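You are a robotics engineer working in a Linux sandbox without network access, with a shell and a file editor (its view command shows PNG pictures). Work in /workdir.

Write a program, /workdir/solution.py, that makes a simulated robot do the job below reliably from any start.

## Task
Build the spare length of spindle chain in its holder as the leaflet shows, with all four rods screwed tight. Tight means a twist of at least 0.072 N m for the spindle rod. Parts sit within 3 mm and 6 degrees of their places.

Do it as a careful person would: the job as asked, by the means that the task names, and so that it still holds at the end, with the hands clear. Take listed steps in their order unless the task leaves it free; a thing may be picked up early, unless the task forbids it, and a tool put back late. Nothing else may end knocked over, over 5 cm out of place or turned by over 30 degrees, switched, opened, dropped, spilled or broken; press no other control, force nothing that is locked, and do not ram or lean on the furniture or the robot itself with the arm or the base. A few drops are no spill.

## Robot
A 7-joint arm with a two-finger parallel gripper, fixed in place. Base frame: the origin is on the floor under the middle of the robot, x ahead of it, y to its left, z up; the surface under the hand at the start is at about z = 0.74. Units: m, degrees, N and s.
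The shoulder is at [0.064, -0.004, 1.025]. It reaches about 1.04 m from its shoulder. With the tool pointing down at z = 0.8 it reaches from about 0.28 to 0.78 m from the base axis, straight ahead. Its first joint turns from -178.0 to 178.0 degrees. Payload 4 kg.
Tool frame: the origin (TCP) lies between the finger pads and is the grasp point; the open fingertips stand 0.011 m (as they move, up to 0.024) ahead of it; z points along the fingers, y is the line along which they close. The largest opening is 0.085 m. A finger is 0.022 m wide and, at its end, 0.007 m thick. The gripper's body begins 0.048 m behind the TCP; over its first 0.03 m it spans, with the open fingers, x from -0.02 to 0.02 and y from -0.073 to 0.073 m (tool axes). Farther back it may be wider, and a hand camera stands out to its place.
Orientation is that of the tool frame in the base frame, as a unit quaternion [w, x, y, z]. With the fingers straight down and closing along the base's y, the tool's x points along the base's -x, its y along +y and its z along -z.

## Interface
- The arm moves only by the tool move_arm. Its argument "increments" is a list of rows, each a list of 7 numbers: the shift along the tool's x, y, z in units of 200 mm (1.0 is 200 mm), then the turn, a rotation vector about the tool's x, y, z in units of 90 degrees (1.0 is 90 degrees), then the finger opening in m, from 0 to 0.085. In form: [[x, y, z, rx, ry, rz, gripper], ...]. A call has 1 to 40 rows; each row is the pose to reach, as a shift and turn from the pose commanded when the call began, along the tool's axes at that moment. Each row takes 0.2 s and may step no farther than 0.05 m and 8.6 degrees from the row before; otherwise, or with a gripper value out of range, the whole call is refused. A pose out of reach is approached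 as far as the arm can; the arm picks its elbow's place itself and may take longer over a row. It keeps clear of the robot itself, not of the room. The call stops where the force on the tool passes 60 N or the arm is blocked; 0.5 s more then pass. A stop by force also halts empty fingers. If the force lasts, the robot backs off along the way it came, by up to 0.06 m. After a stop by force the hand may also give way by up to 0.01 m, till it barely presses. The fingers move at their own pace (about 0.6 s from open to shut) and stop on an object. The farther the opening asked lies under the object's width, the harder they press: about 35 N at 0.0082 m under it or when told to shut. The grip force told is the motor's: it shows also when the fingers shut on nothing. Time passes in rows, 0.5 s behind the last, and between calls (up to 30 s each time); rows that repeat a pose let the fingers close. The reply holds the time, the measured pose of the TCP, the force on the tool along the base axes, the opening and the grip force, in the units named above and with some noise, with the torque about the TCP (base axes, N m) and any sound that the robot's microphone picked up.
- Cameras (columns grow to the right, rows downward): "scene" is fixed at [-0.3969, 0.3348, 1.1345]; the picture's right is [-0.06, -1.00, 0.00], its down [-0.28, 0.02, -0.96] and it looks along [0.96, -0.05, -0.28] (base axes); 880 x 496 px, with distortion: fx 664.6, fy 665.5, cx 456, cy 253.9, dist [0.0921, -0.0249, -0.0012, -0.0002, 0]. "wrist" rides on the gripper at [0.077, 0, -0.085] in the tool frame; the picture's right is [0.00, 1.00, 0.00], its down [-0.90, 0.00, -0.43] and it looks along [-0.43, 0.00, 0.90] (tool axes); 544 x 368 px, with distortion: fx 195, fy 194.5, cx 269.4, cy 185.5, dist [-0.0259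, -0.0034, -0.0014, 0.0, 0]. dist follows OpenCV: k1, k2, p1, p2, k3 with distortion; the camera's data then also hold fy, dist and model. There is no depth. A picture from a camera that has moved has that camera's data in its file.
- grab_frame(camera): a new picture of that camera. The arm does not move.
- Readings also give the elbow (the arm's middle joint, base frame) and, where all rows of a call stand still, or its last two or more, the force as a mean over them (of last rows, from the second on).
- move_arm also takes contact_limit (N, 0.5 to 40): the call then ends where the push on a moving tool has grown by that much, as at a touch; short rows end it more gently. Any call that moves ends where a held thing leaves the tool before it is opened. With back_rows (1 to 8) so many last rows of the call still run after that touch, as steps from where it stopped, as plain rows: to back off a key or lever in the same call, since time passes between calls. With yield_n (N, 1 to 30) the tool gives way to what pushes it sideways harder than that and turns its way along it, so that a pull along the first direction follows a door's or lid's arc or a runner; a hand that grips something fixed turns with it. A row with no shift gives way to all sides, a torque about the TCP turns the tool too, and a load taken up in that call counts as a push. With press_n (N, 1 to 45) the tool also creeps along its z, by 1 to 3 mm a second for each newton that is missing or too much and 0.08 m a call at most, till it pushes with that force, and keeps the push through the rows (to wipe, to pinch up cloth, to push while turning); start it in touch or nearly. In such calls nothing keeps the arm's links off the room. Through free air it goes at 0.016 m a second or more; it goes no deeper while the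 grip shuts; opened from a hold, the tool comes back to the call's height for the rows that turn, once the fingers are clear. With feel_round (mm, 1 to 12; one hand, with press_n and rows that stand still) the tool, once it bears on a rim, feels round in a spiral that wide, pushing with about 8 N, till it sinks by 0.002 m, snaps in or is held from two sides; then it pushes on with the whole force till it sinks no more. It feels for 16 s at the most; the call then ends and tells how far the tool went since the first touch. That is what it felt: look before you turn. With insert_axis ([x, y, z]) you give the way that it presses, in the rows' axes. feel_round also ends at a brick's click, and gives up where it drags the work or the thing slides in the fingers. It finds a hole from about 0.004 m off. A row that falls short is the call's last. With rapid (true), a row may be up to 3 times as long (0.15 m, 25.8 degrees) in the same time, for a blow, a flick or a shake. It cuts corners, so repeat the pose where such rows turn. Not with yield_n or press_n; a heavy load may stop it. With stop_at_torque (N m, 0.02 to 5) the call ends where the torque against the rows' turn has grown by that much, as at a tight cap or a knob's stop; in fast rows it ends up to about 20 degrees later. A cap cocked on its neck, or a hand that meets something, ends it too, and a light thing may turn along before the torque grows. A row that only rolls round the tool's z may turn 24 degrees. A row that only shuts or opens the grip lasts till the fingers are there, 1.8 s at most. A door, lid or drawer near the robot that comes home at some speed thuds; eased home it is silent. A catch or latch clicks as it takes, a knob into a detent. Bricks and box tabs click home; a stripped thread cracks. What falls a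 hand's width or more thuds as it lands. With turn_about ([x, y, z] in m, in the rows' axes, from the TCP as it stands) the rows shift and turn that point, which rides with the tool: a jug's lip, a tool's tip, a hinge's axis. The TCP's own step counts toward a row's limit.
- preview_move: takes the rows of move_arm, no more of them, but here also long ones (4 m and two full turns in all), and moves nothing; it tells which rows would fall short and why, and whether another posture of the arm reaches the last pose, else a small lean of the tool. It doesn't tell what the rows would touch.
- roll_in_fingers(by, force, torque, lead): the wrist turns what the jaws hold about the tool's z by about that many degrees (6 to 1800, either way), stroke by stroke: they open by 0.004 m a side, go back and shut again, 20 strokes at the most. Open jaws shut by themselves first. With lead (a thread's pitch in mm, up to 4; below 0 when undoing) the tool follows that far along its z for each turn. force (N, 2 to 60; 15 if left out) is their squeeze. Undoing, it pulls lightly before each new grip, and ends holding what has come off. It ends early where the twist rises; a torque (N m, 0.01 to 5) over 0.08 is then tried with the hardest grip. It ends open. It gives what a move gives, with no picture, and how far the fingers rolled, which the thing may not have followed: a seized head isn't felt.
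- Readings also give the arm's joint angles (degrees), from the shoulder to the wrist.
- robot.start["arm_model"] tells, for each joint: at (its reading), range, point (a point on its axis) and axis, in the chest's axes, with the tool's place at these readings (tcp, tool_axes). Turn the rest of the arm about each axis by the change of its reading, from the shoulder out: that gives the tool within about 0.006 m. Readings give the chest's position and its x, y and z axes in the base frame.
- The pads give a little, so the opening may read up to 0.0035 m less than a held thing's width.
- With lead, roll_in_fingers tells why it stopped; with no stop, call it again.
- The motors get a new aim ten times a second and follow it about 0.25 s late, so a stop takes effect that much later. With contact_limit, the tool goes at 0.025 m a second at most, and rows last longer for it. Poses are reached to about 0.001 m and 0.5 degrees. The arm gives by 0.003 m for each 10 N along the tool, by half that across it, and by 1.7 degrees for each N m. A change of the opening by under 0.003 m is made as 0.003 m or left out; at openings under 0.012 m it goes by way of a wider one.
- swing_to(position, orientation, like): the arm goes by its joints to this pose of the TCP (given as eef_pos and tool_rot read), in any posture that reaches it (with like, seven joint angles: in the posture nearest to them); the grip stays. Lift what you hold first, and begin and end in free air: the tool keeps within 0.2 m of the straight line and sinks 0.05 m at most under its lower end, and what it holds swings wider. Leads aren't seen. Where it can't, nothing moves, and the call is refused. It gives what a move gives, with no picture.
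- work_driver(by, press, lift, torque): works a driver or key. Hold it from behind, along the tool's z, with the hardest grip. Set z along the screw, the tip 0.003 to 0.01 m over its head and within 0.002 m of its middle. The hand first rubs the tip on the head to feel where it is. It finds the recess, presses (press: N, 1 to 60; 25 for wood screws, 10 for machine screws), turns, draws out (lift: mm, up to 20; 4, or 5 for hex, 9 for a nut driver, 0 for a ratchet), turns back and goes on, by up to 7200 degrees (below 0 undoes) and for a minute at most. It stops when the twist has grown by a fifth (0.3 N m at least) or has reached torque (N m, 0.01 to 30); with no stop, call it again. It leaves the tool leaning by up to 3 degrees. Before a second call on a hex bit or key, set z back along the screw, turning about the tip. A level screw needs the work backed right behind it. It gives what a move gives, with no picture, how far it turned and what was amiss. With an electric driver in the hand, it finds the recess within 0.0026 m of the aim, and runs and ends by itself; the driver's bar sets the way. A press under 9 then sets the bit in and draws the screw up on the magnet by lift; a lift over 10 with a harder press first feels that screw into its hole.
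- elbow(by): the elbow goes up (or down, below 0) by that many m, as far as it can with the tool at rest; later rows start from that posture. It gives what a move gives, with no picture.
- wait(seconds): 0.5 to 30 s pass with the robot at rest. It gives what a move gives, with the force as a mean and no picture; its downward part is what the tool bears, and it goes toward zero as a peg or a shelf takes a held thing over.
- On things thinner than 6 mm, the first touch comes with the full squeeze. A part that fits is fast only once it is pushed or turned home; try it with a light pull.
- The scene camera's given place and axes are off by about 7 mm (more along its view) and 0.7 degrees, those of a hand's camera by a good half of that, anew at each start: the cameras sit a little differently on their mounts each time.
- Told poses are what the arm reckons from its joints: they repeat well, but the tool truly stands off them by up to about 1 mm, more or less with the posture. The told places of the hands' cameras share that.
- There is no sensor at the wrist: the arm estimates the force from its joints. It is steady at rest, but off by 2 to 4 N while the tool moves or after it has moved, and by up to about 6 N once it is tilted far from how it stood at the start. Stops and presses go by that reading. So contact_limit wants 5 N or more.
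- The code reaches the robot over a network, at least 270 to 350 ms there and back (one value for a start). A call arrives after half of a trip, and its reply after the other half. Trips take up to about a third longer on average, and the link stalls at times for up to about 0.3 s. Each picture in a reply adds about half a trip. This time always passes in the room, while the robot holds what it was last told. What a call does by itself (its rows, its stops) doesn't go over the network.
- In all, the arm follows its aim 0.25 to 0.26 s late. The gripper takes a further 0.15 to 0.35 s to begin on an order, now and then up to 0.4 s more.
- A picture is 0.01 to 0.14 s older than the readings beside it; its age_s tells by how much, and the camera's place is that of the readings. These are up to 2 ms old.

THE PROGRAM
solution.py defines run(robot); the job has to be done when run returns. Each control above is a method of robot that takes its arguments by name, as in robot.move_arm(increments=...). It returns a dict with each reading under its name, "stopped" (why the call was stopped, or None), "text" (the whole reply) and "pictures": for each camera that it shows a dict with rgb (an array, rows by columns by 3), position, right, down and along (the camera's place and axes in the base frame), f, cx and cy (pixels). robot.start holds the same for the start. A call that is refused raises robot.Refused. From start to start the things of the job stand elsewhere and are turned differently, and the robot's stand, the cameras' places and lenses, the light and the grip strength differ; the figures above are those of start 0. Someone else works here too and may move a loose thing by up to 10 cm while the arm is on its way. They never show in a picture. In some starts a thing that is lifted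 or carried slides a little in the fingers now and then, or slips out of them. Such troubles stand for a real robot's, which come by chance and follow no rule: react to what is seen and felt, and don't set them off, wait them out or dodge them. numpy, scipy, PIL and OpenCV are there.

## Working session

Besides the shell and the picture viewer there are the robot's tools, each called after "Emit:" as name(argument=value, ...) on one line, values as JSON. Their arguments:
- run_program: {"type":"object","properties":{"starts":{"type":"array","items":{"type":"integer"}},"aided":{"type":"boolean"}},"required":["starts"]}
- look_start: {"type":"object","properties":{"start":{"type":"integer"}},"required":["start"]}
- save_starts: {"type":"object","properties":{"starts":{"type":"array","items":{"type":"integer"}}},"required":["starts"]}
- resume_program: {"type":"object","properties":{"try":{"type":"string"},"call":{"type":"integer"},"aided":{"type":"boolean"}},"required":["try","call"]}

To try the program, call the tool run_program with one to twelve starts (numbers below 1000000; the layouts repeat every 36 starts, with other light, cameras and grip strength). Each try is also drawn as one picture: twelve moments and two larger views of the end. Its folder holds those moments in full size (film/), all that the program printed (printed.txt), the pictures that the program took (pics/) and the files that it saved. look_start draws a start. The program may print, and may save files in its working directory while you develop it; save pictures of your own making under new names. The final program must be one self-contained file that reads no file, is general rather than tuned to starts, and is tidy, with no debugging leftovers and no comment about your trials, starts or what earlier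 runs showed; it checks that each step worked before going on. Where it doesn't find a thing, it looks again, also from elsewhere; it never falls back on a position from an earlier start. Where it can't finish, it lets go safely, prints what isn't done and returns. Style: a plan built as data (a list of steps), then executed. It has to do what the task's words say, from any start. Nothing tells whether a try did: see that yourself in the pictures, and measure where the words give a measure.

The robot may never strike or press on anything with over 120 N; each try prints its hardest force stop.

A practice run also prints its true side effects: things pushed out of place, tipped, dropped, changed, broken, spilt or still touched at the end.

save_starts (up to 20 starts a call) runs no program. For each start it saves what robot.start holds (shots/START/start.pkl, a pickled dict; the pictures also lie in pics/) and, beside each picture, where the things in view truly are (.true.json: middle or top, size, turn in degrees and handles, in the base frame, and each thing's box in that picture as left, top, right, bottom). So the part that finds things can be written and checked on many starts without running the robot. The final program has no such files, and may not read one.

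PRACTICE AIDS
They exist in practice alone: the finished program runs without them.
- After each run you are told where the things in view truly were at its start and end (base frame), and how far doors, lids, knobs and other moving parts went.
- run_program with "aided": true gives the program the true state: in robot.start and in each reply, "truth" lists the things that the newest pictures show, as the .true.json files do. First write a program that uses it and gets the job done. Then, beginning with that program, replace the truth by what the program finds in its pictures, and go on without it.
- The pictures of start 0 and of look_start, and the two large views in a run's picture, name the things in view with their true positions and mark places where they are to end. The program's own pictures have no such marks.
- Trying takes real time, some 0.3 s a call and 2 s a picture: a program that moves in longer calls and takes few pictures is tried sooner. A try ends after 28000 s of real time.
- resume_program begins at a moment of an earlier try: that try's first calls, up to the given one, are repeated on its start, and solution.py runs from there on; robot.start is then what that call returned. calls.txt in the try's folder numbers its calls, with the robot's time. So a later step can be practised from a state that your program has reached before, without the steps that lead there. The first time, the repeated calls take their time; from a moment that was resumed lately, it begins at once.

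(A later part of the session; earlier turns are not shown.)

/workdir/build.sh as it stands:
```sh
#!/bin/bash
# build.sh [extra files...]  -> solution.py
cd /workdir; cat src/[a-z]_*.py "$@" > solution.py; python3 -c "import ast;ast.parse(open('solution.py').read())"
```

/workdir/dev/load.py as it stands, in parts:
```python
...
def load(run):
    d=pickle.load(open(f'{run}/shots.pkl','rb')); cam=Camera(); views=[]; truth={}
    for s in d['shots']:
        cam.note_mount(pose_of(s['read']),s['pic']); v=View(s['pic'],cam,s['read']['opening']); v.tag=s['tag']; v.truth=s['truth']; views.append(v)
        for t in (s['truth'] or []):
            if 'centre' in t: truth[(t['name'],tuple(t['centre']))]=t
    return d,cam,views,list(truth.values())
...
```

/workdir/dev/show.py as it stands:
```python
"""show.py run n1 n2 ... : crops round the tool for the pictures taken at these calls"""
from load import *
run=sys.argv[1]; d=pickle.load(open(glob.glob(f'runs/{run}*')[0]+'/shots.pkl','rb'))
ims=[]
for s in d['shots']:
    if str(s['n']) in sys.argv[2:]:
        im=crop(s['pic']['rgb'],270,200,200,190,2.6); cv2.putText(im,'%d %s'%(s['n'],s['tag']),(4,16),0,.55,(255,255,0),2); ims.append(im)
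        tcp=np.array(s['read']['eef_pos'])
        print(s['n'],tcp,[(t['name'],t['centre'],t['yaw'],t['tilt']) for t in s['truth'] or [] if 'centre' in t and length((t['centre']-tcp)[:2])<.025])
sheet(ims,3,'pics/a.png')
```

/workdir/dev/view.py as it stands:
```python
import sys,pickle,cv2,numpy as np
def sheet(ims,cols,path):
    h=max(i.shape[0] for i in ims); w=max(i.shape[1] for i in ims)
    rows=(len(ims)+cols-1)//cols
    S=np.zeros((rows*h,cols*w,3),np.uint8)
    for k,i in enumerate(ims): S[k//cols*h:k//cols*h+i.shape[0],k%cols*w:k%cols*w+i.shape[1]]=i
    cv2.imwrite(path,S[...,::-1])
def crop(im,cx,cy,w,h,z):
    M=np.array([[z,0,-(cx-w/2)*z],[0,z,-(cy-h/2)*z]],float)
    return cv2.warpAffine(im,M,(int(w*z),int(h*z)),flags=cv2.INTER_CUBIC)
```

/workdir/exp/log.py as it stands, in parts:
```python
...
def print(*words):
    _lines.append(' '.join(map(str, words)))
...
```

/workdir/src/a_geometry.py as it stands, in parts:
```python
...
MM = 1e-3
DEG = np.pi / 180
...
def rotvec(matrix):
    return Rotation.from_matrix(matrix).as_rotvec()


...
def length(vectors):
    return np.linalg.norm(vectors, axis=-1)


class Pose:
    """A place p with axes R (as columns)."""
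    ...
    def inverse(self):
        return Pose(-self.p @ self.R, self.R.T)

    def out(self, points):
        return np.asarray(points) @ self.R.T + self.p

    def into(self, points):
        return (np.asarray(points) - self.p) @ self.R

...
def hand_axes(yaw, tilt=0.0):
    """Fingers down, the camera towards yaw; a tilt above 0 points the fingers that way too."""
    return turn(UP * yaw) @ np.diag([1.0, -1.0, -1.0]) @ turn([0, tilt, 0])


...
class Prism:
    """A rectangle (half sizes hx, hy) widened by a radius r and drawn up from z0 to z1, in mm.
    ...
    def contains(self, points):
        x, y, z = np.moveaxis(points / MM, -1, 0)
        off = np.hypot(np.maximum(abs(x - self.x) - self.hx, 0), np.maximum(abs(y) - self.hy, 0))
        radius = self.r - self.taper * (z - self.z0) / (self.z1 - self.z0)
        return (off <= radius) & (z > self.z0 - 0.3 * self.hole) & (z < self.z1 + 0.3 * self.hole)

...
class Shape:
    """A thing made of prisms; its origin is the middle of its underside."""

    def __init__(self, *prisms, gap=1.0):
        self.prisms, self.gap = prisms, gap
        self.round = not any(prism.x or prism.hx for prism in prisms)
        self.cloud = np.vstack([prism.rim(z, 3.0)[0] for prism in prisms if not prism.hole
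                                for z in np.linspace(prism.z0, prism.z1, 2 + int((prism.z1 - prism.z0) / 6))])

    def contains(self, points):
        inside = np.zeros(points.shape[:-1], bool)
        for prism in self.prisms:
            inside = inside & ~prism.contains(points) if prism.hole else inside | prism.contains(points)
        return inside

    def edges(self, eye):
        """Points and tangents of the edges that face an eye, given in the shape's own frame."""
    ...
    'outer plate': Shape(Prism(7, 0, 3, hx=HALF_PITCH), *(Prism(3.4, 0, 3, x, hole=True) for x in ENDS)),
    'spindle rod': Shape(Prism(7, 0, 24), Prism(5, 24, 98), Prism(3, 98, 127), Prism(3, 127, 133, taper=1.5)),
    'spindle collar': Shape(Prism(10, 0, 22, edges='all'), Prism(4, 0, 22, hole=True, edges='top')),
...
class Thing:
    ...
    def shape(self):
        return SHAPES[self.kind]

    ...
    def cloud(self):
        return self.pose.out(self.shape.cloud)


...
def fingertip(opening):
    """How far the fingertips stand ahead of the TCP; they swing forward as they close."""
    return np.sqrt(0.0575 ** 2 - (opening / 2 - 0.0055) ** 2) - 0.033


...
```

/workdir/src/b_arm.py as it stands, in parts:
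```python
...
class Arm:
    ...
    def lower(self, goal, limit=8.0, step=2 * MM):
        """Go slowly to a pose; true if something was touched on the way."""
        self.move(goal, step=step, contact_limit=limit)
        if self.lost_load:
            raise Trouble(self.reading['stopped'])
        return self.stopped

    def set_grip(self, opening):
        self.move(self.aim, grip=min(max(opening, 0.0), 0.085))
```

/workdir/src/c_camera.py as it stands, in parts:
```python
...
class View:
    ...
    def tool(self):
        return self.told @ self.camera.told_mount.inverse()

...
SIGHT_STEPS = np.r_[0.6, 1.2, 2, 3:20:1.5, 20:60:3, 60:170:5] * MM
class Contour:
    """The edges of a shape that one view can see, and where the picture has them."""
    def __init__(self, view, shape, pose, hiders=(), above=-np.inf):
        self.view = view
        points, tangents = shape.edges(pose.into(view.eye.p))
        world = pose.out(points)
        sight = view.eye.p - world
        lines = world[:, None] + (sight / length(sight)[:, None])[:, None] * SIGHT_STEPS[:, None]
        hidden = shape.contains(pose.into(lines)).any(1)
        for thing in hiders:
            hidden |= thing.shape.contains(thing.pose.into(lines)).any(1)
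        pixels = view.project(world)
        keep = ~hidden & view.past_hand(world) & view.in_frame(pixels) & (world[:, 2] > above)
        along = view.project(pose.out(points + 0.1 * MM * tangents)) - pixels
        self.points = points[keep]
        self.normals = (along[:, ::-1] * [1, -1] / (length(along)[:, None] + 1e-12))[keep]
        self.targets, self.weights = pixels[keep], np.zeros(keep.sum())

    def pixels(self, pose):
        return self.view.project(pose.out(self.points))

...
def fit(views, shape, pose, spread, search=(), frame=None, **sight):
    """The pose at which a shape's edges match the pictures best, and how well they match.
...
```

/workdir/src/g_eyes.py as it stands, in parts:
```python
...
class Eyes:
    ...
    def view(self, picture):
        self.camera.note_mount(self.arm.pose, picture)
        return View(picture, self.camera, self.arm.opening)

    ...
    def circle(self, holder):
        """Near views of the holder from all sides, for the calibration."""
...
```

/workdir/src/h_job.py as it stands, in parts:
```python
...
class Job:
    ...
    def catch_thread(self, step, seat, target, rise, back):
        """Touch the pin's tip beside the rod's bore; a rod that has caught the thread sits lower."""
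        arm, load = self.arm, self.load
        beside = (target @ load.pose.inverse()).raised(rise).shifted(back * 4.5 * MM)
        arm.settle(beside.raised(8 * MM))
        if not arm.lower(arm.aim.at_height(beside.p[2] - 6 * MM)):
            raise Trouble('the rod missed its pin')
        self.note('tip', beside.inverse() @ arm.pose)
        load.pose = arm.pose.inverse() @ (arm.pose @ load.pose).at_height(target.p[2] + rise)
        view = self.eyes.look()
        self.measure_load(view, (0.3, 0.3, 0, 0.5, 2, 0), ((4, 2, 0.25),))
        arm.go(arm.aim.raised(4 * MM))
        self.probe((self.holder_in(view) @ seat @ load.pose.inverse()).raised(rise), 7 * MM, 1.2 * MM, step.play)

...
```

```bash
cd /workdir; grep -v '^\s*$' runs/016_start6/printed.txt | tail -n 42 | cut -c1-230; echo; grep -v '^\s*$' runs/016_start13/printed.txt | tail -n 44 | cut -c1-230; cat dev/load.py
```

```text
  220 confirm [0.9 0.3 0.0|0.0 0.0 -0.2] 0.6868
 220 STEP spindle rod at -52.5 mm
  222 look [-0.1 -0.5 0.0|0.0 0.0 0.0] 0.7027 Grip(width=6, height=102, lengthwise=True, aside=0.0) 10 10
  228 grip 0.0068 31.5
  228 held0 [-0.0 -0.4 -0.0|-0.1 0.3 0.0]
  231 load [0.0 -0.3 0.0|0.0 -0.4 0.0] 0.7812
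  231 holder [-0.0 -0.2 0.0|0.0 0.0 -0.1] 1
  233 tip [0.7 0.0 0.2|-0.2 0.1 -0.1]
  234 load [0.0 -0.2 0.0|-0.0 -0.4 0.0] 0.7536
  235 holder [0.2 -0.1 0.0|0.0 0.0 0.1] 1
  240 probe 0 0 True [-0.1 -0.1 2.2|0.1 -0.0 0.2]
  249 roll [0.5368 0.3593 0.9041] -165.1 ['fingers rolled: 910.0']
  250 roll [0.5369 0.3588 0.9025] -165.8 ['fingers rolled: 900.0']
  251 roll [0.5361 0.3592 0.903 ] -114.3 ['fingers rolled: 322.0', 'stopped: the twist at the wrist rose to the torque asked for']
  255 roll [0.5376 0.3584 0.8922] -16.3 ['fingers rolled: 12.0', 'stopped: the twist at the wrist rose to the torque asked for']
  257 holder [0.4 0.1 0.0|0.0 0.0 -0.1] 0.9769
  257 confirm [-1.0 -0.0 0.0|0.0 0.0 0.0] 0.7148
 257 STEP spindle rod at -17.5 mm
  259 look [-1.3 0.8 0.0|0.0 0.0 0.0] 0.6875 Grip(width=6, height=102, lengthwise=True, aside=0.0) 10 10
  265 grip 0.0068 32.1
  265 held0 [-0.0 -0.8 0.3|-0.2 -0.0 -0.0]
  268 load [0.2 -0.1 0.0|0.1 0.1 0.0] 0.775
  268 holder [0.3 -0.0 0.0|0.0 0.0 0.1] 1
  273 tip [1.2 -0.5 -0.2|0.0 -0.2 -0.1]
  274 load [0.1 -0.1 0.0|0.1 -0.9 -0.0] 0.7586
  275 holder [0.2 0.1 0.0|0.0 0.0 0.0] 1
  277 probe 0 0 True [0.7 -0.3 2.2|-0.1 0.2 0.2]
  286 roll [0.5607 0.3346 0.9046] -163.3 ['fingers rolled: 910.0']
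  287 roll [0.5605 0.3336 0.9023] -163.1 ['fingers rolled: 900.0']
  288 roll [0.5604 0.3347 0.9014] -92.4 ['fingers rolled: 322.0', 'stopped: the twist at the wrist rose to the torque asked for']
  295 roll [0.5623 0.3333 0.8927] -13.2 ['fingers rolled: 18.0', 'stopped: the twist at the wrist rose to the torque asked for']
  297 holder [0.2 0.1 0.0|0.0 0.0 -0.1] 0.9733
  297 confirm [-0.6 0.0 0.0|0.0 0.0 -0.0] 0.6844
 297 STEP spindle rod at +17.5 mm
  299 look [-0.5 -0.4 0.0|0.0 0.0 0.0] 0.624 Grip(width=6, height=102, lengthwise=True, aside=0.0) 18 9
  305 grip 0.0068 32.3
  305 held0 [-0.0 -0.6 -0.0|-0.1 0.0 0.1]
  308 load [0.2 -0.2 0.0|0.7 2.7 -0.0] 0.5268
  308 holder [-0.3 0.4 0.0|0.0 0.0 -0.0] 0.9929
spindle rod at +17.5 mm: the rod missed its pin
GAVE UP
done 9

  195 confirm [0.7 0.2 0.0|0.0 0.0 -0.0] 0.7204
 195 STEP steel bush at +52.5 mm
  197 look [-0.0 -0.1 0.0|0.0 0.0 0.0] 1 Grip(width=13, height=6, lengthwise=False, aside=-7) 0 4
  203 grip 0.0127 37.8
  203 held0 [0.1 0.0 -0.1|0.2 -0.1 0.3]
  204 load [0.1 -0.1 0.0|0.0 0.0 -0.0] 0.9429
  207 load [0.5 0.2 -0.0|-0.0 -0.6 -0.0] 0.7151
  207 holder [0.1 0.1 0.0|0.0 0.0 -0.0] 0.9701
  212 probe 0 0 False [-0.1 -0.5 27.4|0.0 -0.0 -0.3]
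  216 holder [0.3 -0.0 0.0|0.0 0.0 0.0] 0.9857
  216 confirm [0.1 0.4 0.0|0.0 0.0 -0.0] 0.7113
 216 STEP outer plate at -35 mm
  218 look [0.3 -0.3 0.0|0.0 0.0 0.1] 0.8378 Grip(width=49, height=-5, lengthwise=True, aside=0.0) 0 12
  224 grip 0.0493 38.1
  224 held0 [-0.0 -0.1 -0.3|-0.0 -0.1 0.4]
  225 load [-0.3 0.1 0.0|0.0 0.0 -0.4] 0.7179
  228 load [-0.4 -0.0 0.1|-0.0 1.0 0.5] 0.9243
  228 holder [0.4 0.0 0.0|0.0 0.0 -0.3] 0.9821
  233 probe 0 0 True [0.6 0.3 0.3|0.0 0.0 -0.2]
  240 probe 1.56 0 True [1.2 1.7 -0.0|-0.2 0.2 -0.2]
  247 probe 0.78 1.351 True [1.8 0.6 -0.0|0.2 -0.1 -0.2]
  254 probe -0.78 1.351 True [2.1 -0.7 0.1|-0.0 -0.1 0.4]
  261 probe -1.56 1.91e-16 False [-0.3 -1.1 6.0|-0.1 -0.1 -0.2]
  265 holder [0.2 -0.2 0.0|0.0 0.0 -0.2] 1
  265 confirm [-0.1 0.5 0.0|0.0 0.0 0.1] 0.7276
 265 STEP outer plate at +35 mm
  267 look [0.2 -0.2 0.0|0.0 0.0 -0.4] 0.8213 Grip(width=49, height=-5, lengthwise=True, aside=0.0) 0 12
  273 grip 0.0493 38.3
  273 held0 [-0.0 -0.5 -0.6|-0.1 0.0 0.2]
  274 load [-0.8 0.0 0.0|-0.0 -0.0 0.2] 0.6851
  277 load [-0.3 -0.0 0.1|-0.1 1.0 -0.1] 0.9045
  277 holder [-0.1 0.3 0.0|0.0 0.0 -0.2] 0.9868
  282 probe 0 0 False [-0.2 0.0 6.4|0.0 0.2 -0.2]
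  286 holder [0.2 0.2 0.0|0.0 0.0 -0.1] 1
  286 confirm [-0.3 0.2 0.0|0.0 0.0 0.2] 0.7282
 286 STEP spindle rod at -52.5 mm
  288 look [-0.4 -0.7 0.0|0.0 0.0 0.0] 0.7031 Grip(width=6, height=102, lengthwise=True, aside=0.0) 0 12
  292 grip 0.0068 38
  292 held0 [0.0 0.2 0.1|0.3 0.2 0.1]
  295 load [0.0 -0.2 0.0|-0.0 0.1 0.0] 0.7475
  295 holder [0.2 0.2 0.0|0.0 0.0 -0.1] 1
spindle rod at -52.5 mm: the rod missed its pin
GAVE UP
done 7
import sys,pickle,json,time,glob; sys.path.insert(0,'/workdir')
from solution import *
from view import *
PARTS=('inner link','pin link','steel bush','outer plate','spindle collar','spindle rod')
def pose_of(read):
    w,x,y,z=read['tool_rot']; return Pose(read['eef_pos'],Rotation.from_quat([x,y,z,w]).as_matrix())
def load(run):
    d=pickle.load(open(f'{run}/shots.pkl','rb')); cam=Camera(); views=[]; truth={}
    for s in d['shots']:
        cam.note_mount(pose_of(s['read']),s['pic']); v=View(s['pic'],cam,s['read']['opening']); v.tag=s['tag']; v.truth=s['truth']; views.append(v)
        for t in (s['truth'] or []):
            if 'centre' in t: truth[(t['name'],tuple(t['centre']))]=t
    return d,cam,views,list(truth.values())
def true_holder(truth):
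    rods=[t for t in truth if t['name']=='spindle rod']; rack=upright(np.mean([t['centre'] for t in rods],0),rods[0]['yaw']*DEG)
    return rack, upright(rack.out([.215,.0703,0]),rack.yaw).at_height(.752)
```

```bash
cd /workdir; tail -n 12 runs/016_start6/calls.txt | cut -c1-250; tail -n 14 runs/016_start13/calls.txt | cut -c1-250; cd dev; python3 - <<'E'
from load import *
for run in ('016_start6','016_start13'):
    d=pickle.load(open(f'runs/{run}/shots.pkl','rb'))
    print(run,[s['n'] for s in d['shots']][-6:])
E
```

```text
303 791.2 s move_arm
304 793.8 s move_arm
305 795.2 s move_arm
306 796.4 s move_arm
307 798.8 s move_arm
308 799.2 s grab_frame
309 800.4 s move_arm
310 801.4 s move_arm
311 802.4 s move_arm
312 803.4 s move_arm
313 805.8 s move_arm
314 806.1 s grab_frame
286 396.8 s grab_frame
287 399.2 s move_arm
288 399.5 s grab_frame
289 401.2 s move_arm
290 402.2 s move_arm
291 404.8 s move_arm
292 406.4 s move_arm
293 407.8 s move_arm
294 410.0 s move_arm
295 410.3 s grab_frame
296 411.5 s move_arm
297 412.5 s move_arm
298 414.8 s move_arm
299 415.1 s grab_frame
016_start6 [274, 278, 297, 299, 308, 314]
016_start13 [277, 283, 286, 288, 295, 299]
```

```bash
cd /workdir/dev; python3 show.py 016_start6 268 274 278 299 308 314; cp pics/a.png /workdir/pics/a6.png 2>/dev/null || ls /workdir/pics/a.png; cat view.py
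```

```text
268 [0.55   0.3205 0.9225] [('spindle rod', [0.554, 0.325, 0.863], 165.0, 0)]
274 [0.5576 0.3281 0.909 ] [('inner link', [0.576, 0.322, 0.763], 136.0, 0), ('pin link', [0.551, 0.347, 0.767], 134.0, 0), ('outer plate', [0.551, 0.346, 0.773], -46.0, 0), ('spindle rod', [0.561, 0.332, 0.85], 165.0, 1)]
278 [0.5607 0.331  0.9069] [('inner link', [0.576, 0.322, 0.764], 136.0, 1), ('pin link', [0.551, 0.347, 0.768], 133.0, 1), ('outer plate', [0.551, 0.347, 0.774], -47.0, 1), ('spindle rod', [0.564, 0.335, 0.847], 159.0, 1)]
299 [0.7863 0.1996 0.9151] [('spindle rod', [0.795, 0.202, 0.811], 135.0, 0)]
308 [0.5712 0.2936 0.9218] [('spindle rod', [0.578, 0.3, 0.863], 164.0, 0)]
314 [0.5778 0.3023 0.9023] [('inner link', [0.576, 0.322, 0.763], 136.0, 0), ('pin link', [0.601, 0.297, 0.767], 134.0, 0), ('outer plate', [0.601, 0.297, 0.773], -45.0, 0), ('spindle rod', [0.582, 0.307, 0.843], 164.0, 3)]
import sys,pickle,cv2,numpy as np
def sheet(ims,cols,path):
    h=max(i.shape[0] for i in ims); w=max(i.shape[1] for i in ims)
    rows=(len(ims)+cols-1)//cols
    S=np.zeros((rows*h,cols*w,3),np.uint8)
    for k,i in enumerate(ims): S[k//cols*h:k//cols*h+i.shape[0],k%cols*w:k%cols*w+i.shape[1]]=i
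    cv2.imwrite(path,S[...,::-1])
def crop(im,cx,cy,w,h,z):
    M=np.array([[z,0,-(cx-w/2)*z],[0,z,-(cy-h/2)*z]],float)
    return cv2.warpAffine(im,M,(int(w*z),int(h*z)),flags=cv2.INTER_CUBIC)
```

View /workdir/pics/a.png

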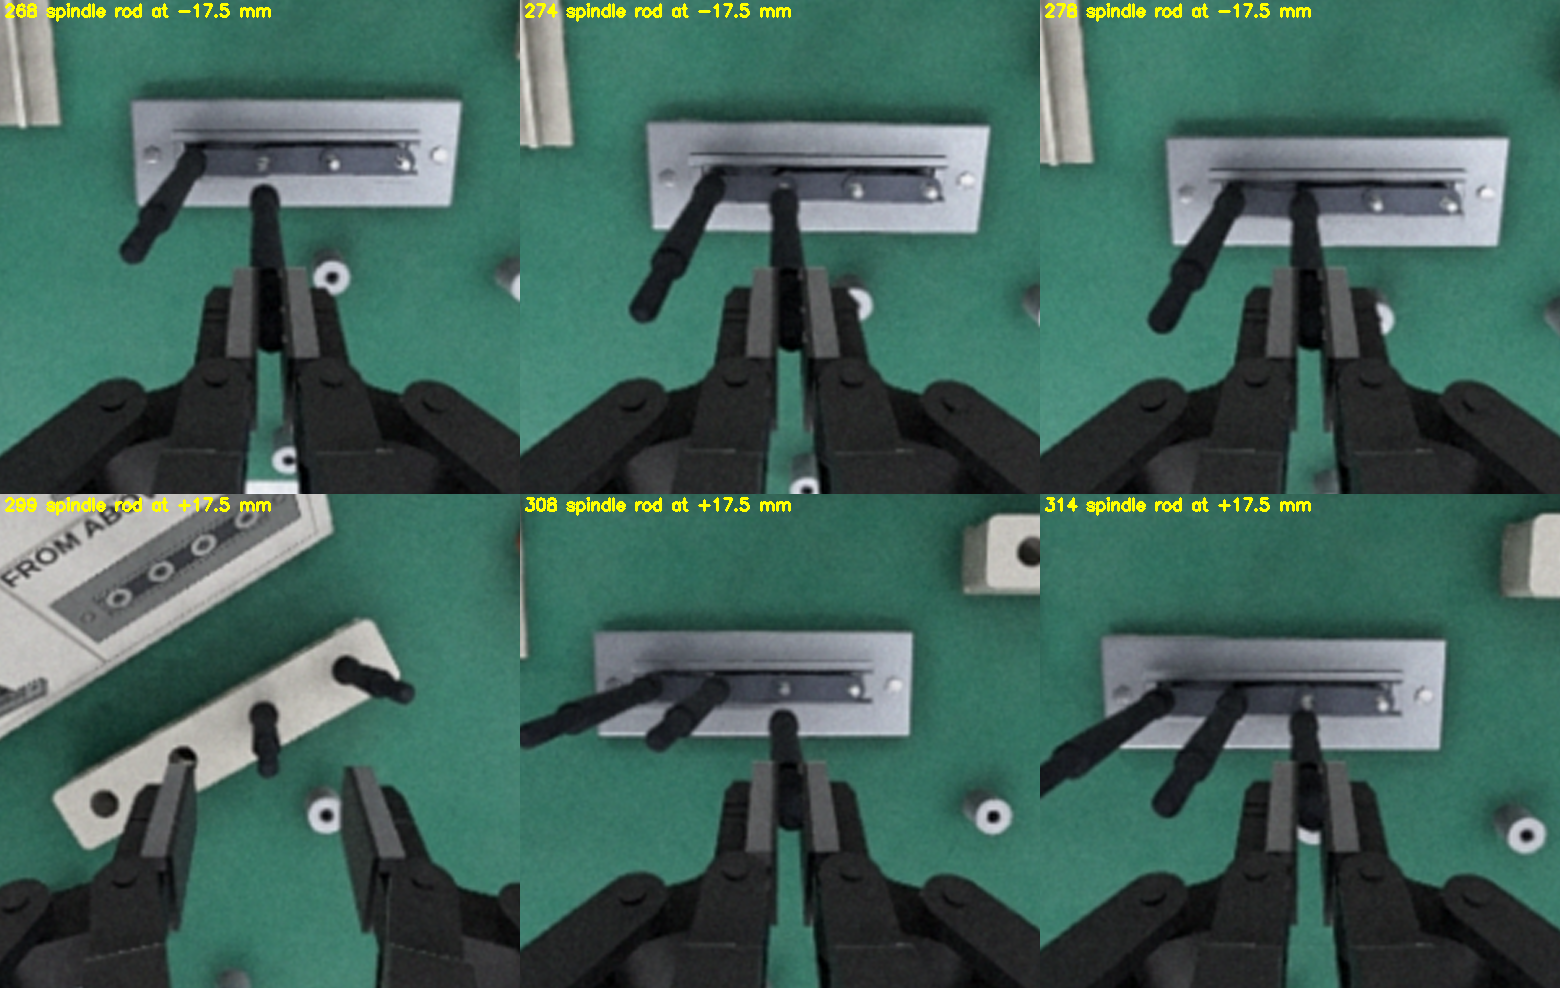

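```bash
cd /workdir/dev; python3 show.py 016_start13 228 234 255 286 295 299
```

```text
228 [0.4826 0.3465 0.8129] [('steel bush', [0.469, 0.359, 0.763], -21.0, 0), ('outer plate', [0.482, 0.348, 0.798], -45.0, 1), ('pin link', [0.481, 0.346, 0.767], 135.0, 0)]
234 [0.4832 0.3465 0.7987] [('steel bush', [0.469, 0.359, 0.763], -21.0, 0), ('outer plate', [0.483, 0.347, 0.784], -45.0, 1), ('pin link', [0.481, 0.347, 0.767], 135.0, 0)]
255 [0.4836 0.3482 0.7989] [('steel bush', [0.469, 0.359, 0.763], -21.0, 0), ('outer plate', [0.483, 0.349, 0.785], -46.0, 2), ('pin link', [0.481, 0.347, 0.767], 135.0, 0)]
286 [0.5315 0.2979 0.8277] [('pin link', [0.53, 0.297, 0.767], -45.0, 0), ('steel bush', [0.543, 0.286, 0.763], 81.0, 0), ('outer plate', [0.53, 0.298, 0.773], -45.0, 0)]
295 [0.4584 0.3488 0.9222] [('steel bush', [0.469, 0.359, 0.763], -21.0, 0), ('outer plate', [0.481, 0.347, 0.773], -45.0, 0), ('pin link', [0.481, 0.347, 0.767], 135.0, 0), ('spindle rod', [0.458, 0.349, 0.863], 150.0, 0)]
299 [0.4672 0.355  0.9088] [('steel bush', [0.469, 0.36, 0.763], -21.0, 1), ('outer plate', [0.481, 0.348, 0.773], -45.0, 1), ('pin link', [0.481, 0.347, 0.767], 135.0, 1), ('spindle rod', [0.467, 0.356, 0.849], 150.0, 0)]
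```

View /workdir/pics/a.png

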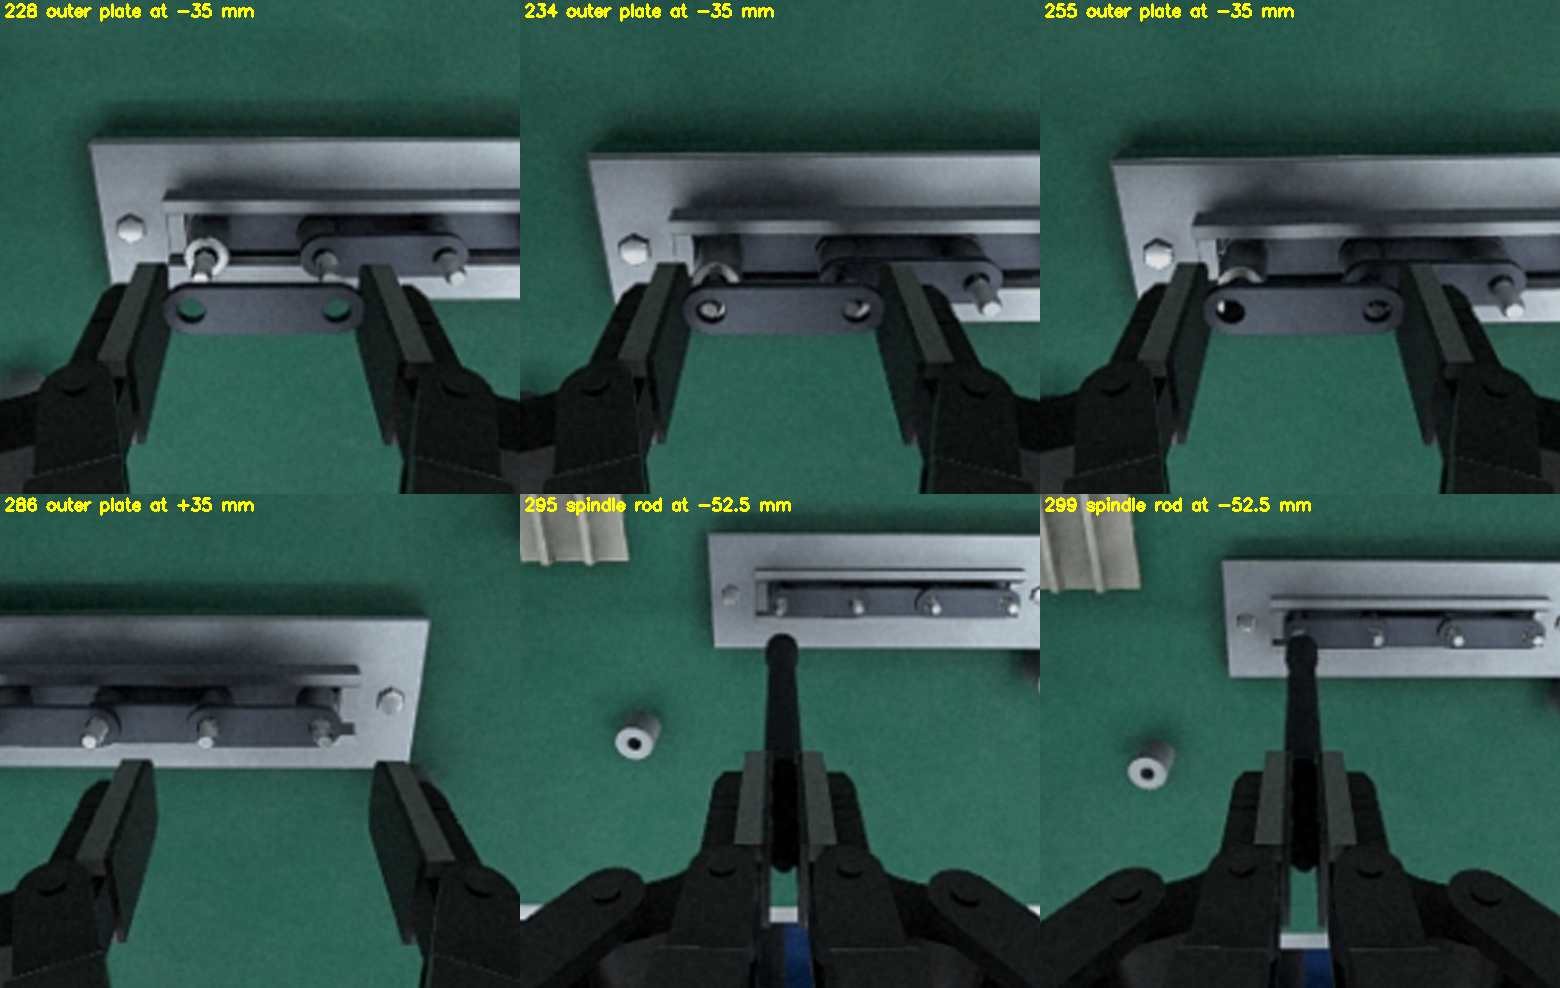

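```bash
cd /workdir/dev; python3 - <<'E'
from load import *
d=pickle.load(open('runs/016_start13/shots.pkl','rb'))
for s in d['shots']:
    if s['n'] in (234,299,295): print(s['n'],s['read']['text'],'\n',s['read']['stopped'],'\n')
d=pickle.load(open('runs/016_start6/shots.pkl','rb'))
for s in d['shots']:
    if s['n'] in (274,278,314): print(s['n'],s['read']['text'],'\n',s['read']['stopped'],'\n')
E
```

```text
234 time_s: 334.9
eef_pos: [0.4832, 0.3465, 0.7987]
tool_rot: [0.002, 0.926, 0.377, -0.008]
ft_force: [-2.8, -1.0, 0.9]
torque: [0.15, -0.38, 0.16]
opening: 0.0493
finger_force: 37.6
joint angles: [29.3, 49.2, -17.8, 81.7, 16.8, 52.7, -7.4]
elbow: [0.339, 0.1501, 1.3011]
joints allow a turn about the tool's z of: [220.0, -210.0]
chest position: [0.0, 0.0001, 1.0251]
chest axes: [[1.0, 0.0, 0.0], [0.0, 1.0, 0.0], [0.0, 0.0, 1.0]]
stopped in row 4: the force on the tool changed by as much as was asked; the commanded pose now lies on the row's line, as far along as the tool got 
 stopped in row 4: the force on the tool changed by as much as was asked; the commanded pose now lies on the row's line, as far along as the tool got 

295 time_s: 410.0
eef_pos: [0.4584, 0.3488, 0.9222]
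tool_rot: [0.002, 0.925, 0.381, -0.001]
ft_force: [-1.3, 1.2, -1.2]
torque: [-0.08, -0.64, 0.08]
opening: 0.0068
finger_force: 37.5
joint angles: [29.7, 37.6, -20.0, 78.8, 13.4, 66.1, -6.7]
elbow: [0.284, 0.1219, 1.3589]
joints allow a turn about the tool's z of: [220.0, -210.0]
chest position: [0.0, 0.0001, 1.0251]
chest axes: [[1.0, 0.0001, 0.0], [-0.0001, 1.0, 0.0], [0.0, 0.0, 1.0]] 
 None 

299 time_s: 414.8
eef_pos: [0.4672, 0.355, 0.9088]
tool_rot: [0.002, 0.925, 0.38, 0.0]
ft_force: [-2.8, -0.2, 8.3]
torque: [-0.38, -0.38, 0.22]
opening: 0.0068
finger_force: 37.6
joint angles: [30.2, 39.7, -19.6, 77.6, 13.9, 65.1, -6.7]
elbow: [0.294, 0.1292, 1.3501]
joints allow a turn about the tool's z of: [220.0, -210.0]
chest position: [-0.0001, -0.0, 1.0251]
chest axes: [[1.0, 0.0, 0.0001], [0.0, 1.0, 0.0001], [-0.0001, -0.0001, 1.0]] 
 None 

274 time_s: 573.1
eef_pos: [0.5576, 0.3281, 0.909]
tool_rot: [-0.033, 0.92, 0.383, 0.08]
ft_force: [-1.2, -0.9, 0.1]
torque: [0.07, -0.15, -0.15]
opening: 0.0068
finger_force: 31.5
joint angles: [25.8, 39.3, -11.4, 77.5, 6.7, 54.1, 7.8]
elbow: [0.3019, 0.1112, 1.3509]
joints allow a turn about the tool's z of: [220.0, -200.0]
chest position: [0.0001, 0.0001, 1.0248]
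chest axes: [[1.0, 0.0, 0.0], [0.0, 1.0, 0.0], [0.0, 0.0, 1.0]]
stopped in row 8: the force on the tool changed by as much as was asked; the commanded pose now lies on the row's line, as far along as the tool got 
 stopped in row 8: the force on the tool changed by as much as was asked; the commanded pose now lies on the row's line, as far along as the tool got 

278 time_s: 578.5
eef_pos: [0.5607, 0.331, 0.9069]
tool_rot: [-0.036, 0.92, 0.379, 0.09]
ft_force: [-1.4, -1.1, 2.4]
torque: [0.19, -0.27, -0.17]
opening: 0.0068
finger_force: 31.7
joint angles: [25.7, 39.2, -11.4, 78.4, 6.5, 52.1, 7.4]
elbow: [0.3008, 0.1101, 1.3509]
joints allow a turn about the tool's z of: [220.0, -200.0]
chest position: [0.0001, 0.0001, 1.0248]
chest axes: [[1.0, 0.0, 0.0], [0.0, 1.0, 0.0], [0.0, 0.0, 1.0]]
stopped in row 5: the force on the tool changed by as much as was asked; the commanded pose now lies on the row's line, as far along as the tool got 
 stopped in row 5: the force on the tool changed by as much as was asked; the commanded pose now lies on the row's line, as far along as the tool got 

314 time_s: 805.8
eef_pos: [0.5778, 0.3023, 0.9023]
tool_rot: [-0.048, 0.915, 0.38, 0.125]
ft_force: [-0.2, -1.0, -0.9]
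torque: [0.12, 0.06, 0.0]
opening: 0.0068
finger_force: 31.8
joint angles: [20.1, 37.5, -13.3, 84.2, 6.4, 44.1, 11.4]
elbow: [0.301, 0.0821, 1.359]
joints allow a turn about the tool's z of: [230.0, -200.0]
chest position: [0.0001, 0.0001, 1.0248]
chest axes: [[1.0, 0.0, 0.0], [0.0, 1.0, 0.0], [0.0, 0.0, 1.0]] 
 None 
```

```bash
cd /workdir/dev; cat > t_rod.py <<'E'
from load import *
def draw(view, shape, pose, cx=270, cy=190, w=90, h=120, z=5, **k):
    im=crop(view.rgb,cx,cy,w,h,z); c=Contour(view,shape,pose,**k)
    for p in c.pixels(pose):
        q=((p-[cx-w/2,cy-h/2])*z); cv2.circle(im,(int(q[0]),int(q[1])),1,(255,60,60),-1)
    return im
def open_run(run):
    run=glob.glob(f'runs/{run}*')[0]
    d,cam,views,truth=load(run); c,p,R=pickle.load(open(run+'/cal.pkl','rb')); cam.correction=c
    for v,s in zip(views,d['shots']): v.n=s['n']; v.load=s['load'] and Thing(s['load'][0],Pose(*s['load'][1:])); v.read=s['read']
    return views,Pose(p,R)
if __name__=='__main__':
    ims=[]
    for run,n in (('016_start6',308),('016_start6',268),('016_start6',274),('016_start13',295)):
        views,holder=open_run(run); v=[v for v in views if v.n==n][0]; tool=v.tool; load_=v.load
        frame = Pose(tool.out([0, 0, fingertip(v.opening) - 8 * MM]), hand_axes(np.arctan2(tool.R[0, 1], -tool.R[1, 1])))
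        before=tool@load_.pose
        pose,m=fit([v],load_.shape,before,(0.3, 0.3, 0, 0.5, 3, 0), ((4, 6, 0.4),),frame)
        print(m, rotvec((frame.inverse()@pose@before.inverse()@frame).R)/DEG)
        ims+=[draw(v,load_.shape,before),draw(v,load_.shape,pose)]
    sheet(ims,4,'pics/a.png')
E
python3 t_rod.py
```

```text
0.5260781080068173 [ 6.72374043e-01  2.72539428e+00 -1.24134772e-15]
0.7749817130588045 [1.04724999e-01 1.08540879e-01 1.64153448e-15]
0.758611980542112 [ 6.90106963e-02 -8.55447812e-01  1.16770946e-16]
0.7475862681602854 [-1.75988645e-02  9.66767567e-02  4.08468326e-15]
```

View /workdir/pics/a.png

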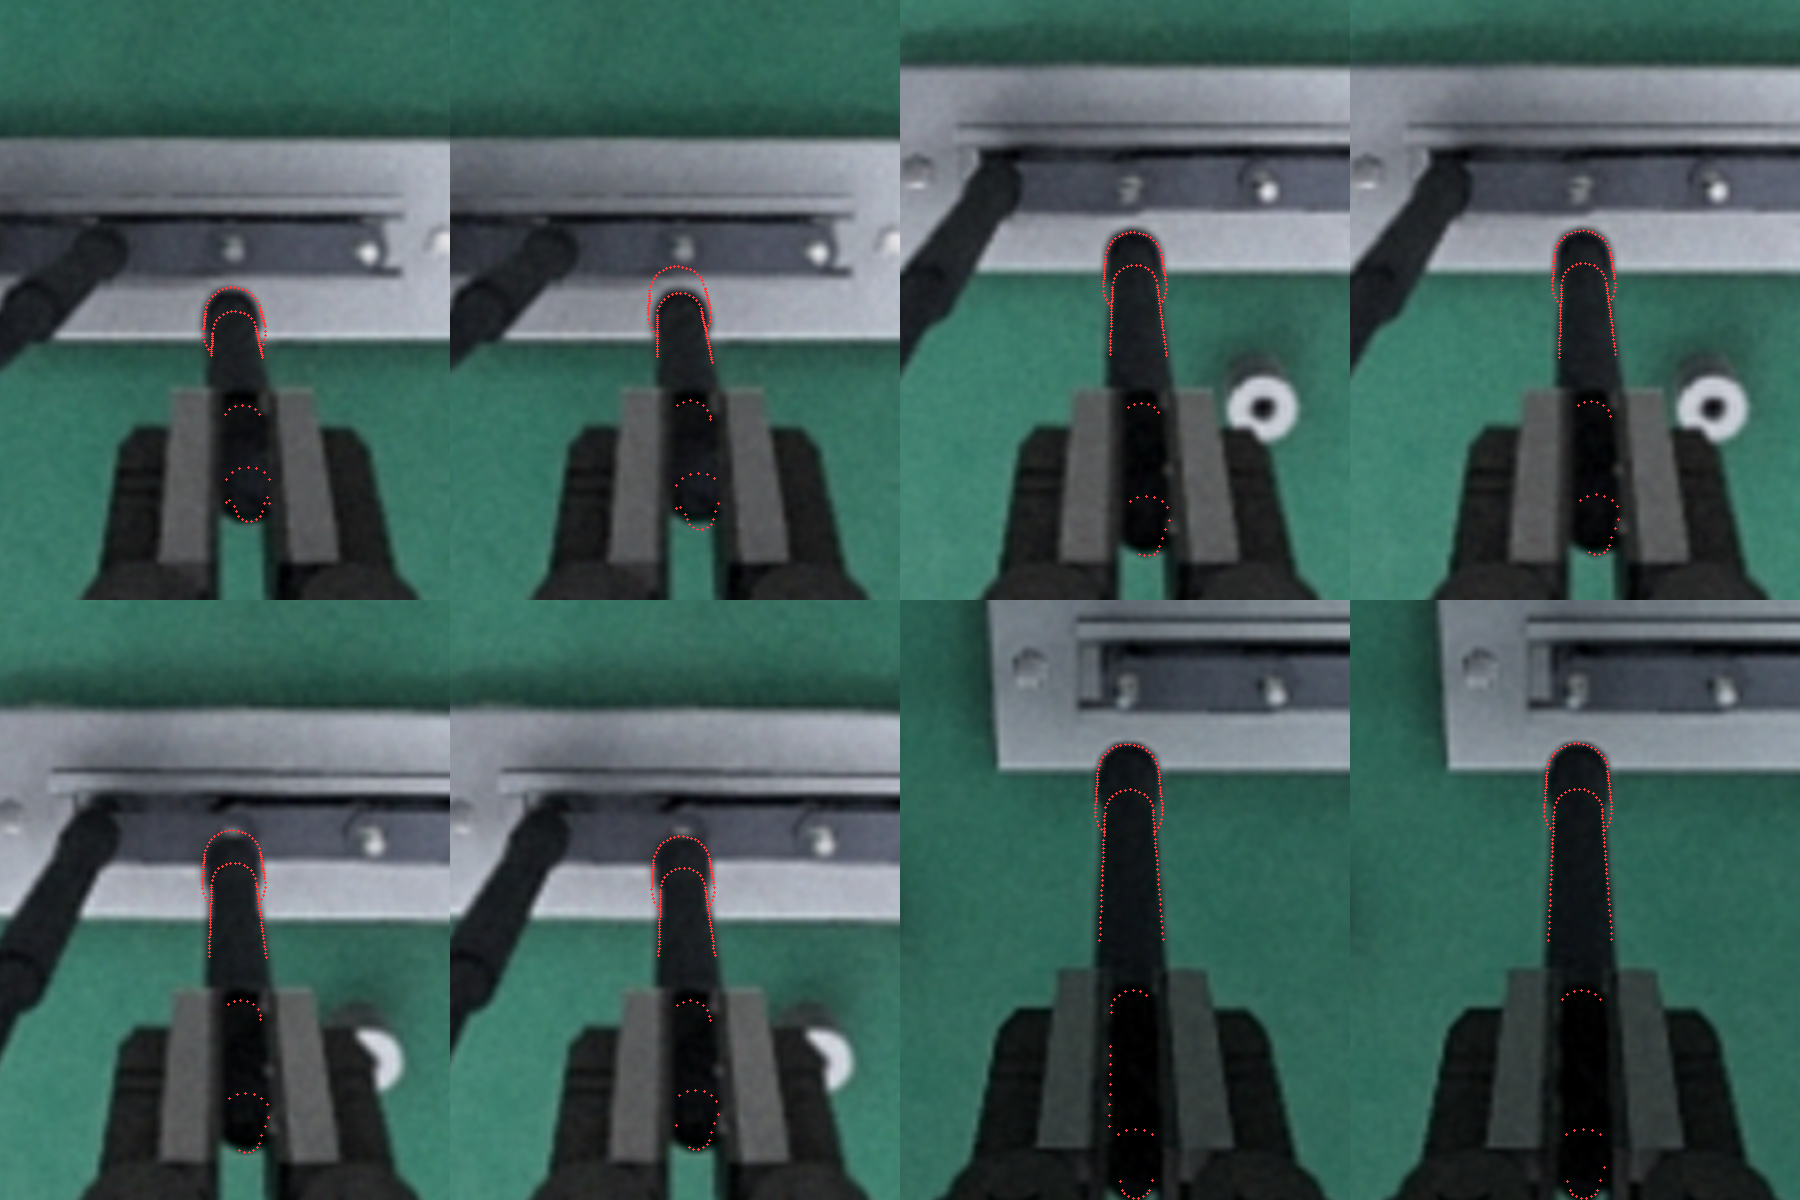

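```bash
cd /workdir; python3 - <<'E'
import re
def sub(path, a, b):
    s=open(path).read(); assert s.count(a)==1,(path,a,s.count(a)); open(path,'w').write(s.replace(a,b))
sub('src/a_geometry.py','''    """A thing made of prisms; its origin is the middle of its underside."""

    def __init__(self, *prisms, gap=1.0):
        self.prisms, self.gap = prisms, gap''','''    """A thing made of prisms, its origin in the middle of its underside; a black one shows no inner edges."""

    def __init__(self, *prisms, gap=1.0, black=False):
        self.prisms, self.gap, self.black = prisms, gap, black''')
sub('src/a_geometry.py','Prism(3, 127, 133, taper=1.5)),','Prism(3, 127, 133, taper=1.5),\n                         black=True),')
sub('src/c_camera.py','''        lines = world[:, None] + (sight / length(sight)[:, None])[:, None] * SIGHT_STEPS[:, None]
        hidden = shape.contains(pose.into(lines)).any(1)
''','''        steps = (sight / length(sight)[:, None])[:, None] * SIGHT_STEPS[:, None]
        lines = world[:, None] + steps
        hidden = shape.contains(pose.into(lines)).any(1)
        if shape.black:
            hidden |= shape.contains(pose.into(world[:, None] - steps)).any(1)
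''')
sub('src/b_arm.py','''        return self.stopped

    def set_grip''','''        return self.stopped or length(self.pose.p - goal.p) > 2.5 * MM

    def set_grip''')
sub('src/h_job.py','beside.p[2] - 6 * MM','beside.p[2] - 8 * MM')
E
./build.sh; cd dev; python3 t_rod.py; python3 - <<'E'
from t_rod import *
# in-hand truth against estimate, all pictures with a load
for run in ('016_start1/','016_start2','016_start6','016_start13'):
    views,holder=open_run(run.rstrip('/')) if run[-1]!='/' else open_run('016_start[1]')
    out=[]
    for v in views:
        if v.load and v.truth:
            est=(v.tool@v.load.pose); c=est.out([0,0,v.load.shape.cloud[:,2].max()/2])
            ts=[t for t in v.truth if t['name']==v.load.kind and 'centre' in t]
            if ts:
                t=min(ts,key=lambda t:length(t['centre']-c)); e=v.tool.R.T@(t['centre']-c)/MM
                if length(e)>2.2 or t['tilt']>2: out.append((v.n,v.load.kind,np.round(e,1).tolist(),t['tilt']))
    print(run,out)
E
```

```text
0.9014084507042254 [ 2.55407922e-01 -3.38631421e-01  1.20252233e-15]
0.8913043478260869 [ 5.32892927e-02  4.41096083e-02 -2.32903824e-15]
0.8571428571428571 [ 4.32453915e-02 -8.63850510e-01  7.77065967e-16]
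0.8785046728971962 [-7.01616149e-02  1.51101948e-01  2.42341346e-15]
016_start1/ [(116, 'pin link', [0.1, -1.3, -2.4], 1), (120, 'pin link', [0.3, -0.4, -2.4], 0), (134, 'pin link', [0.5, -2.0, -1.3], 1), (150, 'pin link', [1.3, -1.4, -1.5], 1)]
016_start2 [(39, 'pin link', [2.5, -0.1, -0.1], 1), (54, 'pin link', [2.2, 0.7, -1.0], 0), (57, 'pin link', [2.2, 0.1, -0.6], 0)]
016_start6 [(41, 'pin link', [2.6, 0.2, -0.3], 0), (44, 'pin link', [2.6, 0.7, -0.2], 1), (48, 'pin link', [2.4, -0.4, -1.0], 1), (52, 'pin link', [2.5, -0.3, -1.3], 1), (71, 'pin link', [2.3, 0.9, -1.3], 0), (77, 'pin link', [2.6, 0.2, -1.0], 1), (84, 'pin link', [2.0, 0.5, -1.2], 1), (89, 'pin link', [2.3, 0.7, -1.0], 2), (95, 'pin link', [2.6, 0.4, -1.3], 2), (102, 'pin link', [2.2, 0.0, -1.5], 2), (118, 'inner link', [1.7, -1.3, -0.8], 1), (157, 'steel bush', [-1.9, -1.1, -0.5], 0), (166, 'steel bush', [2.5, -1.0, -0.4], 1), (178, 'outer plate', [2.4, -0.2, -0.7], 1), (181, 'outer plate', [2.2, 0.6, -0.2], 1), (184, 'outer plate', [2.6, -0.1, -1.1], 3), (191, 'outer plate', [3.2, 0.1, -0.6], 3), (201, 'outer plate', [2.1, -0.2, -0.9], 0), (204, 'outer plate', [2.7, -0.0, -0.1], 0), (210, 'outer plate', [3.2, 0.4, -0.7], 1), (217, 'outer plate', [3.1, 0.2, -0.7], 1), (234, 'spindle rod', [2.2, -0.3, 0.8], 1), (268, 'spindle rod', [2.3, -0.7, 0.6], 0), (314, 'spindle rod', [-0.7, -0.1, -0.0], 3)]
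016_start13 [(116, 'pin link', [0.1, -1.3, -2.4], 1), (120, 'pin link', [0.3, -0.4, -2.4], 0), (134, 'pin link', [0.5, -2.0, -1.3], 1), (150, 'pin link', [1.3, -1.4, -1.5], 1)]
```

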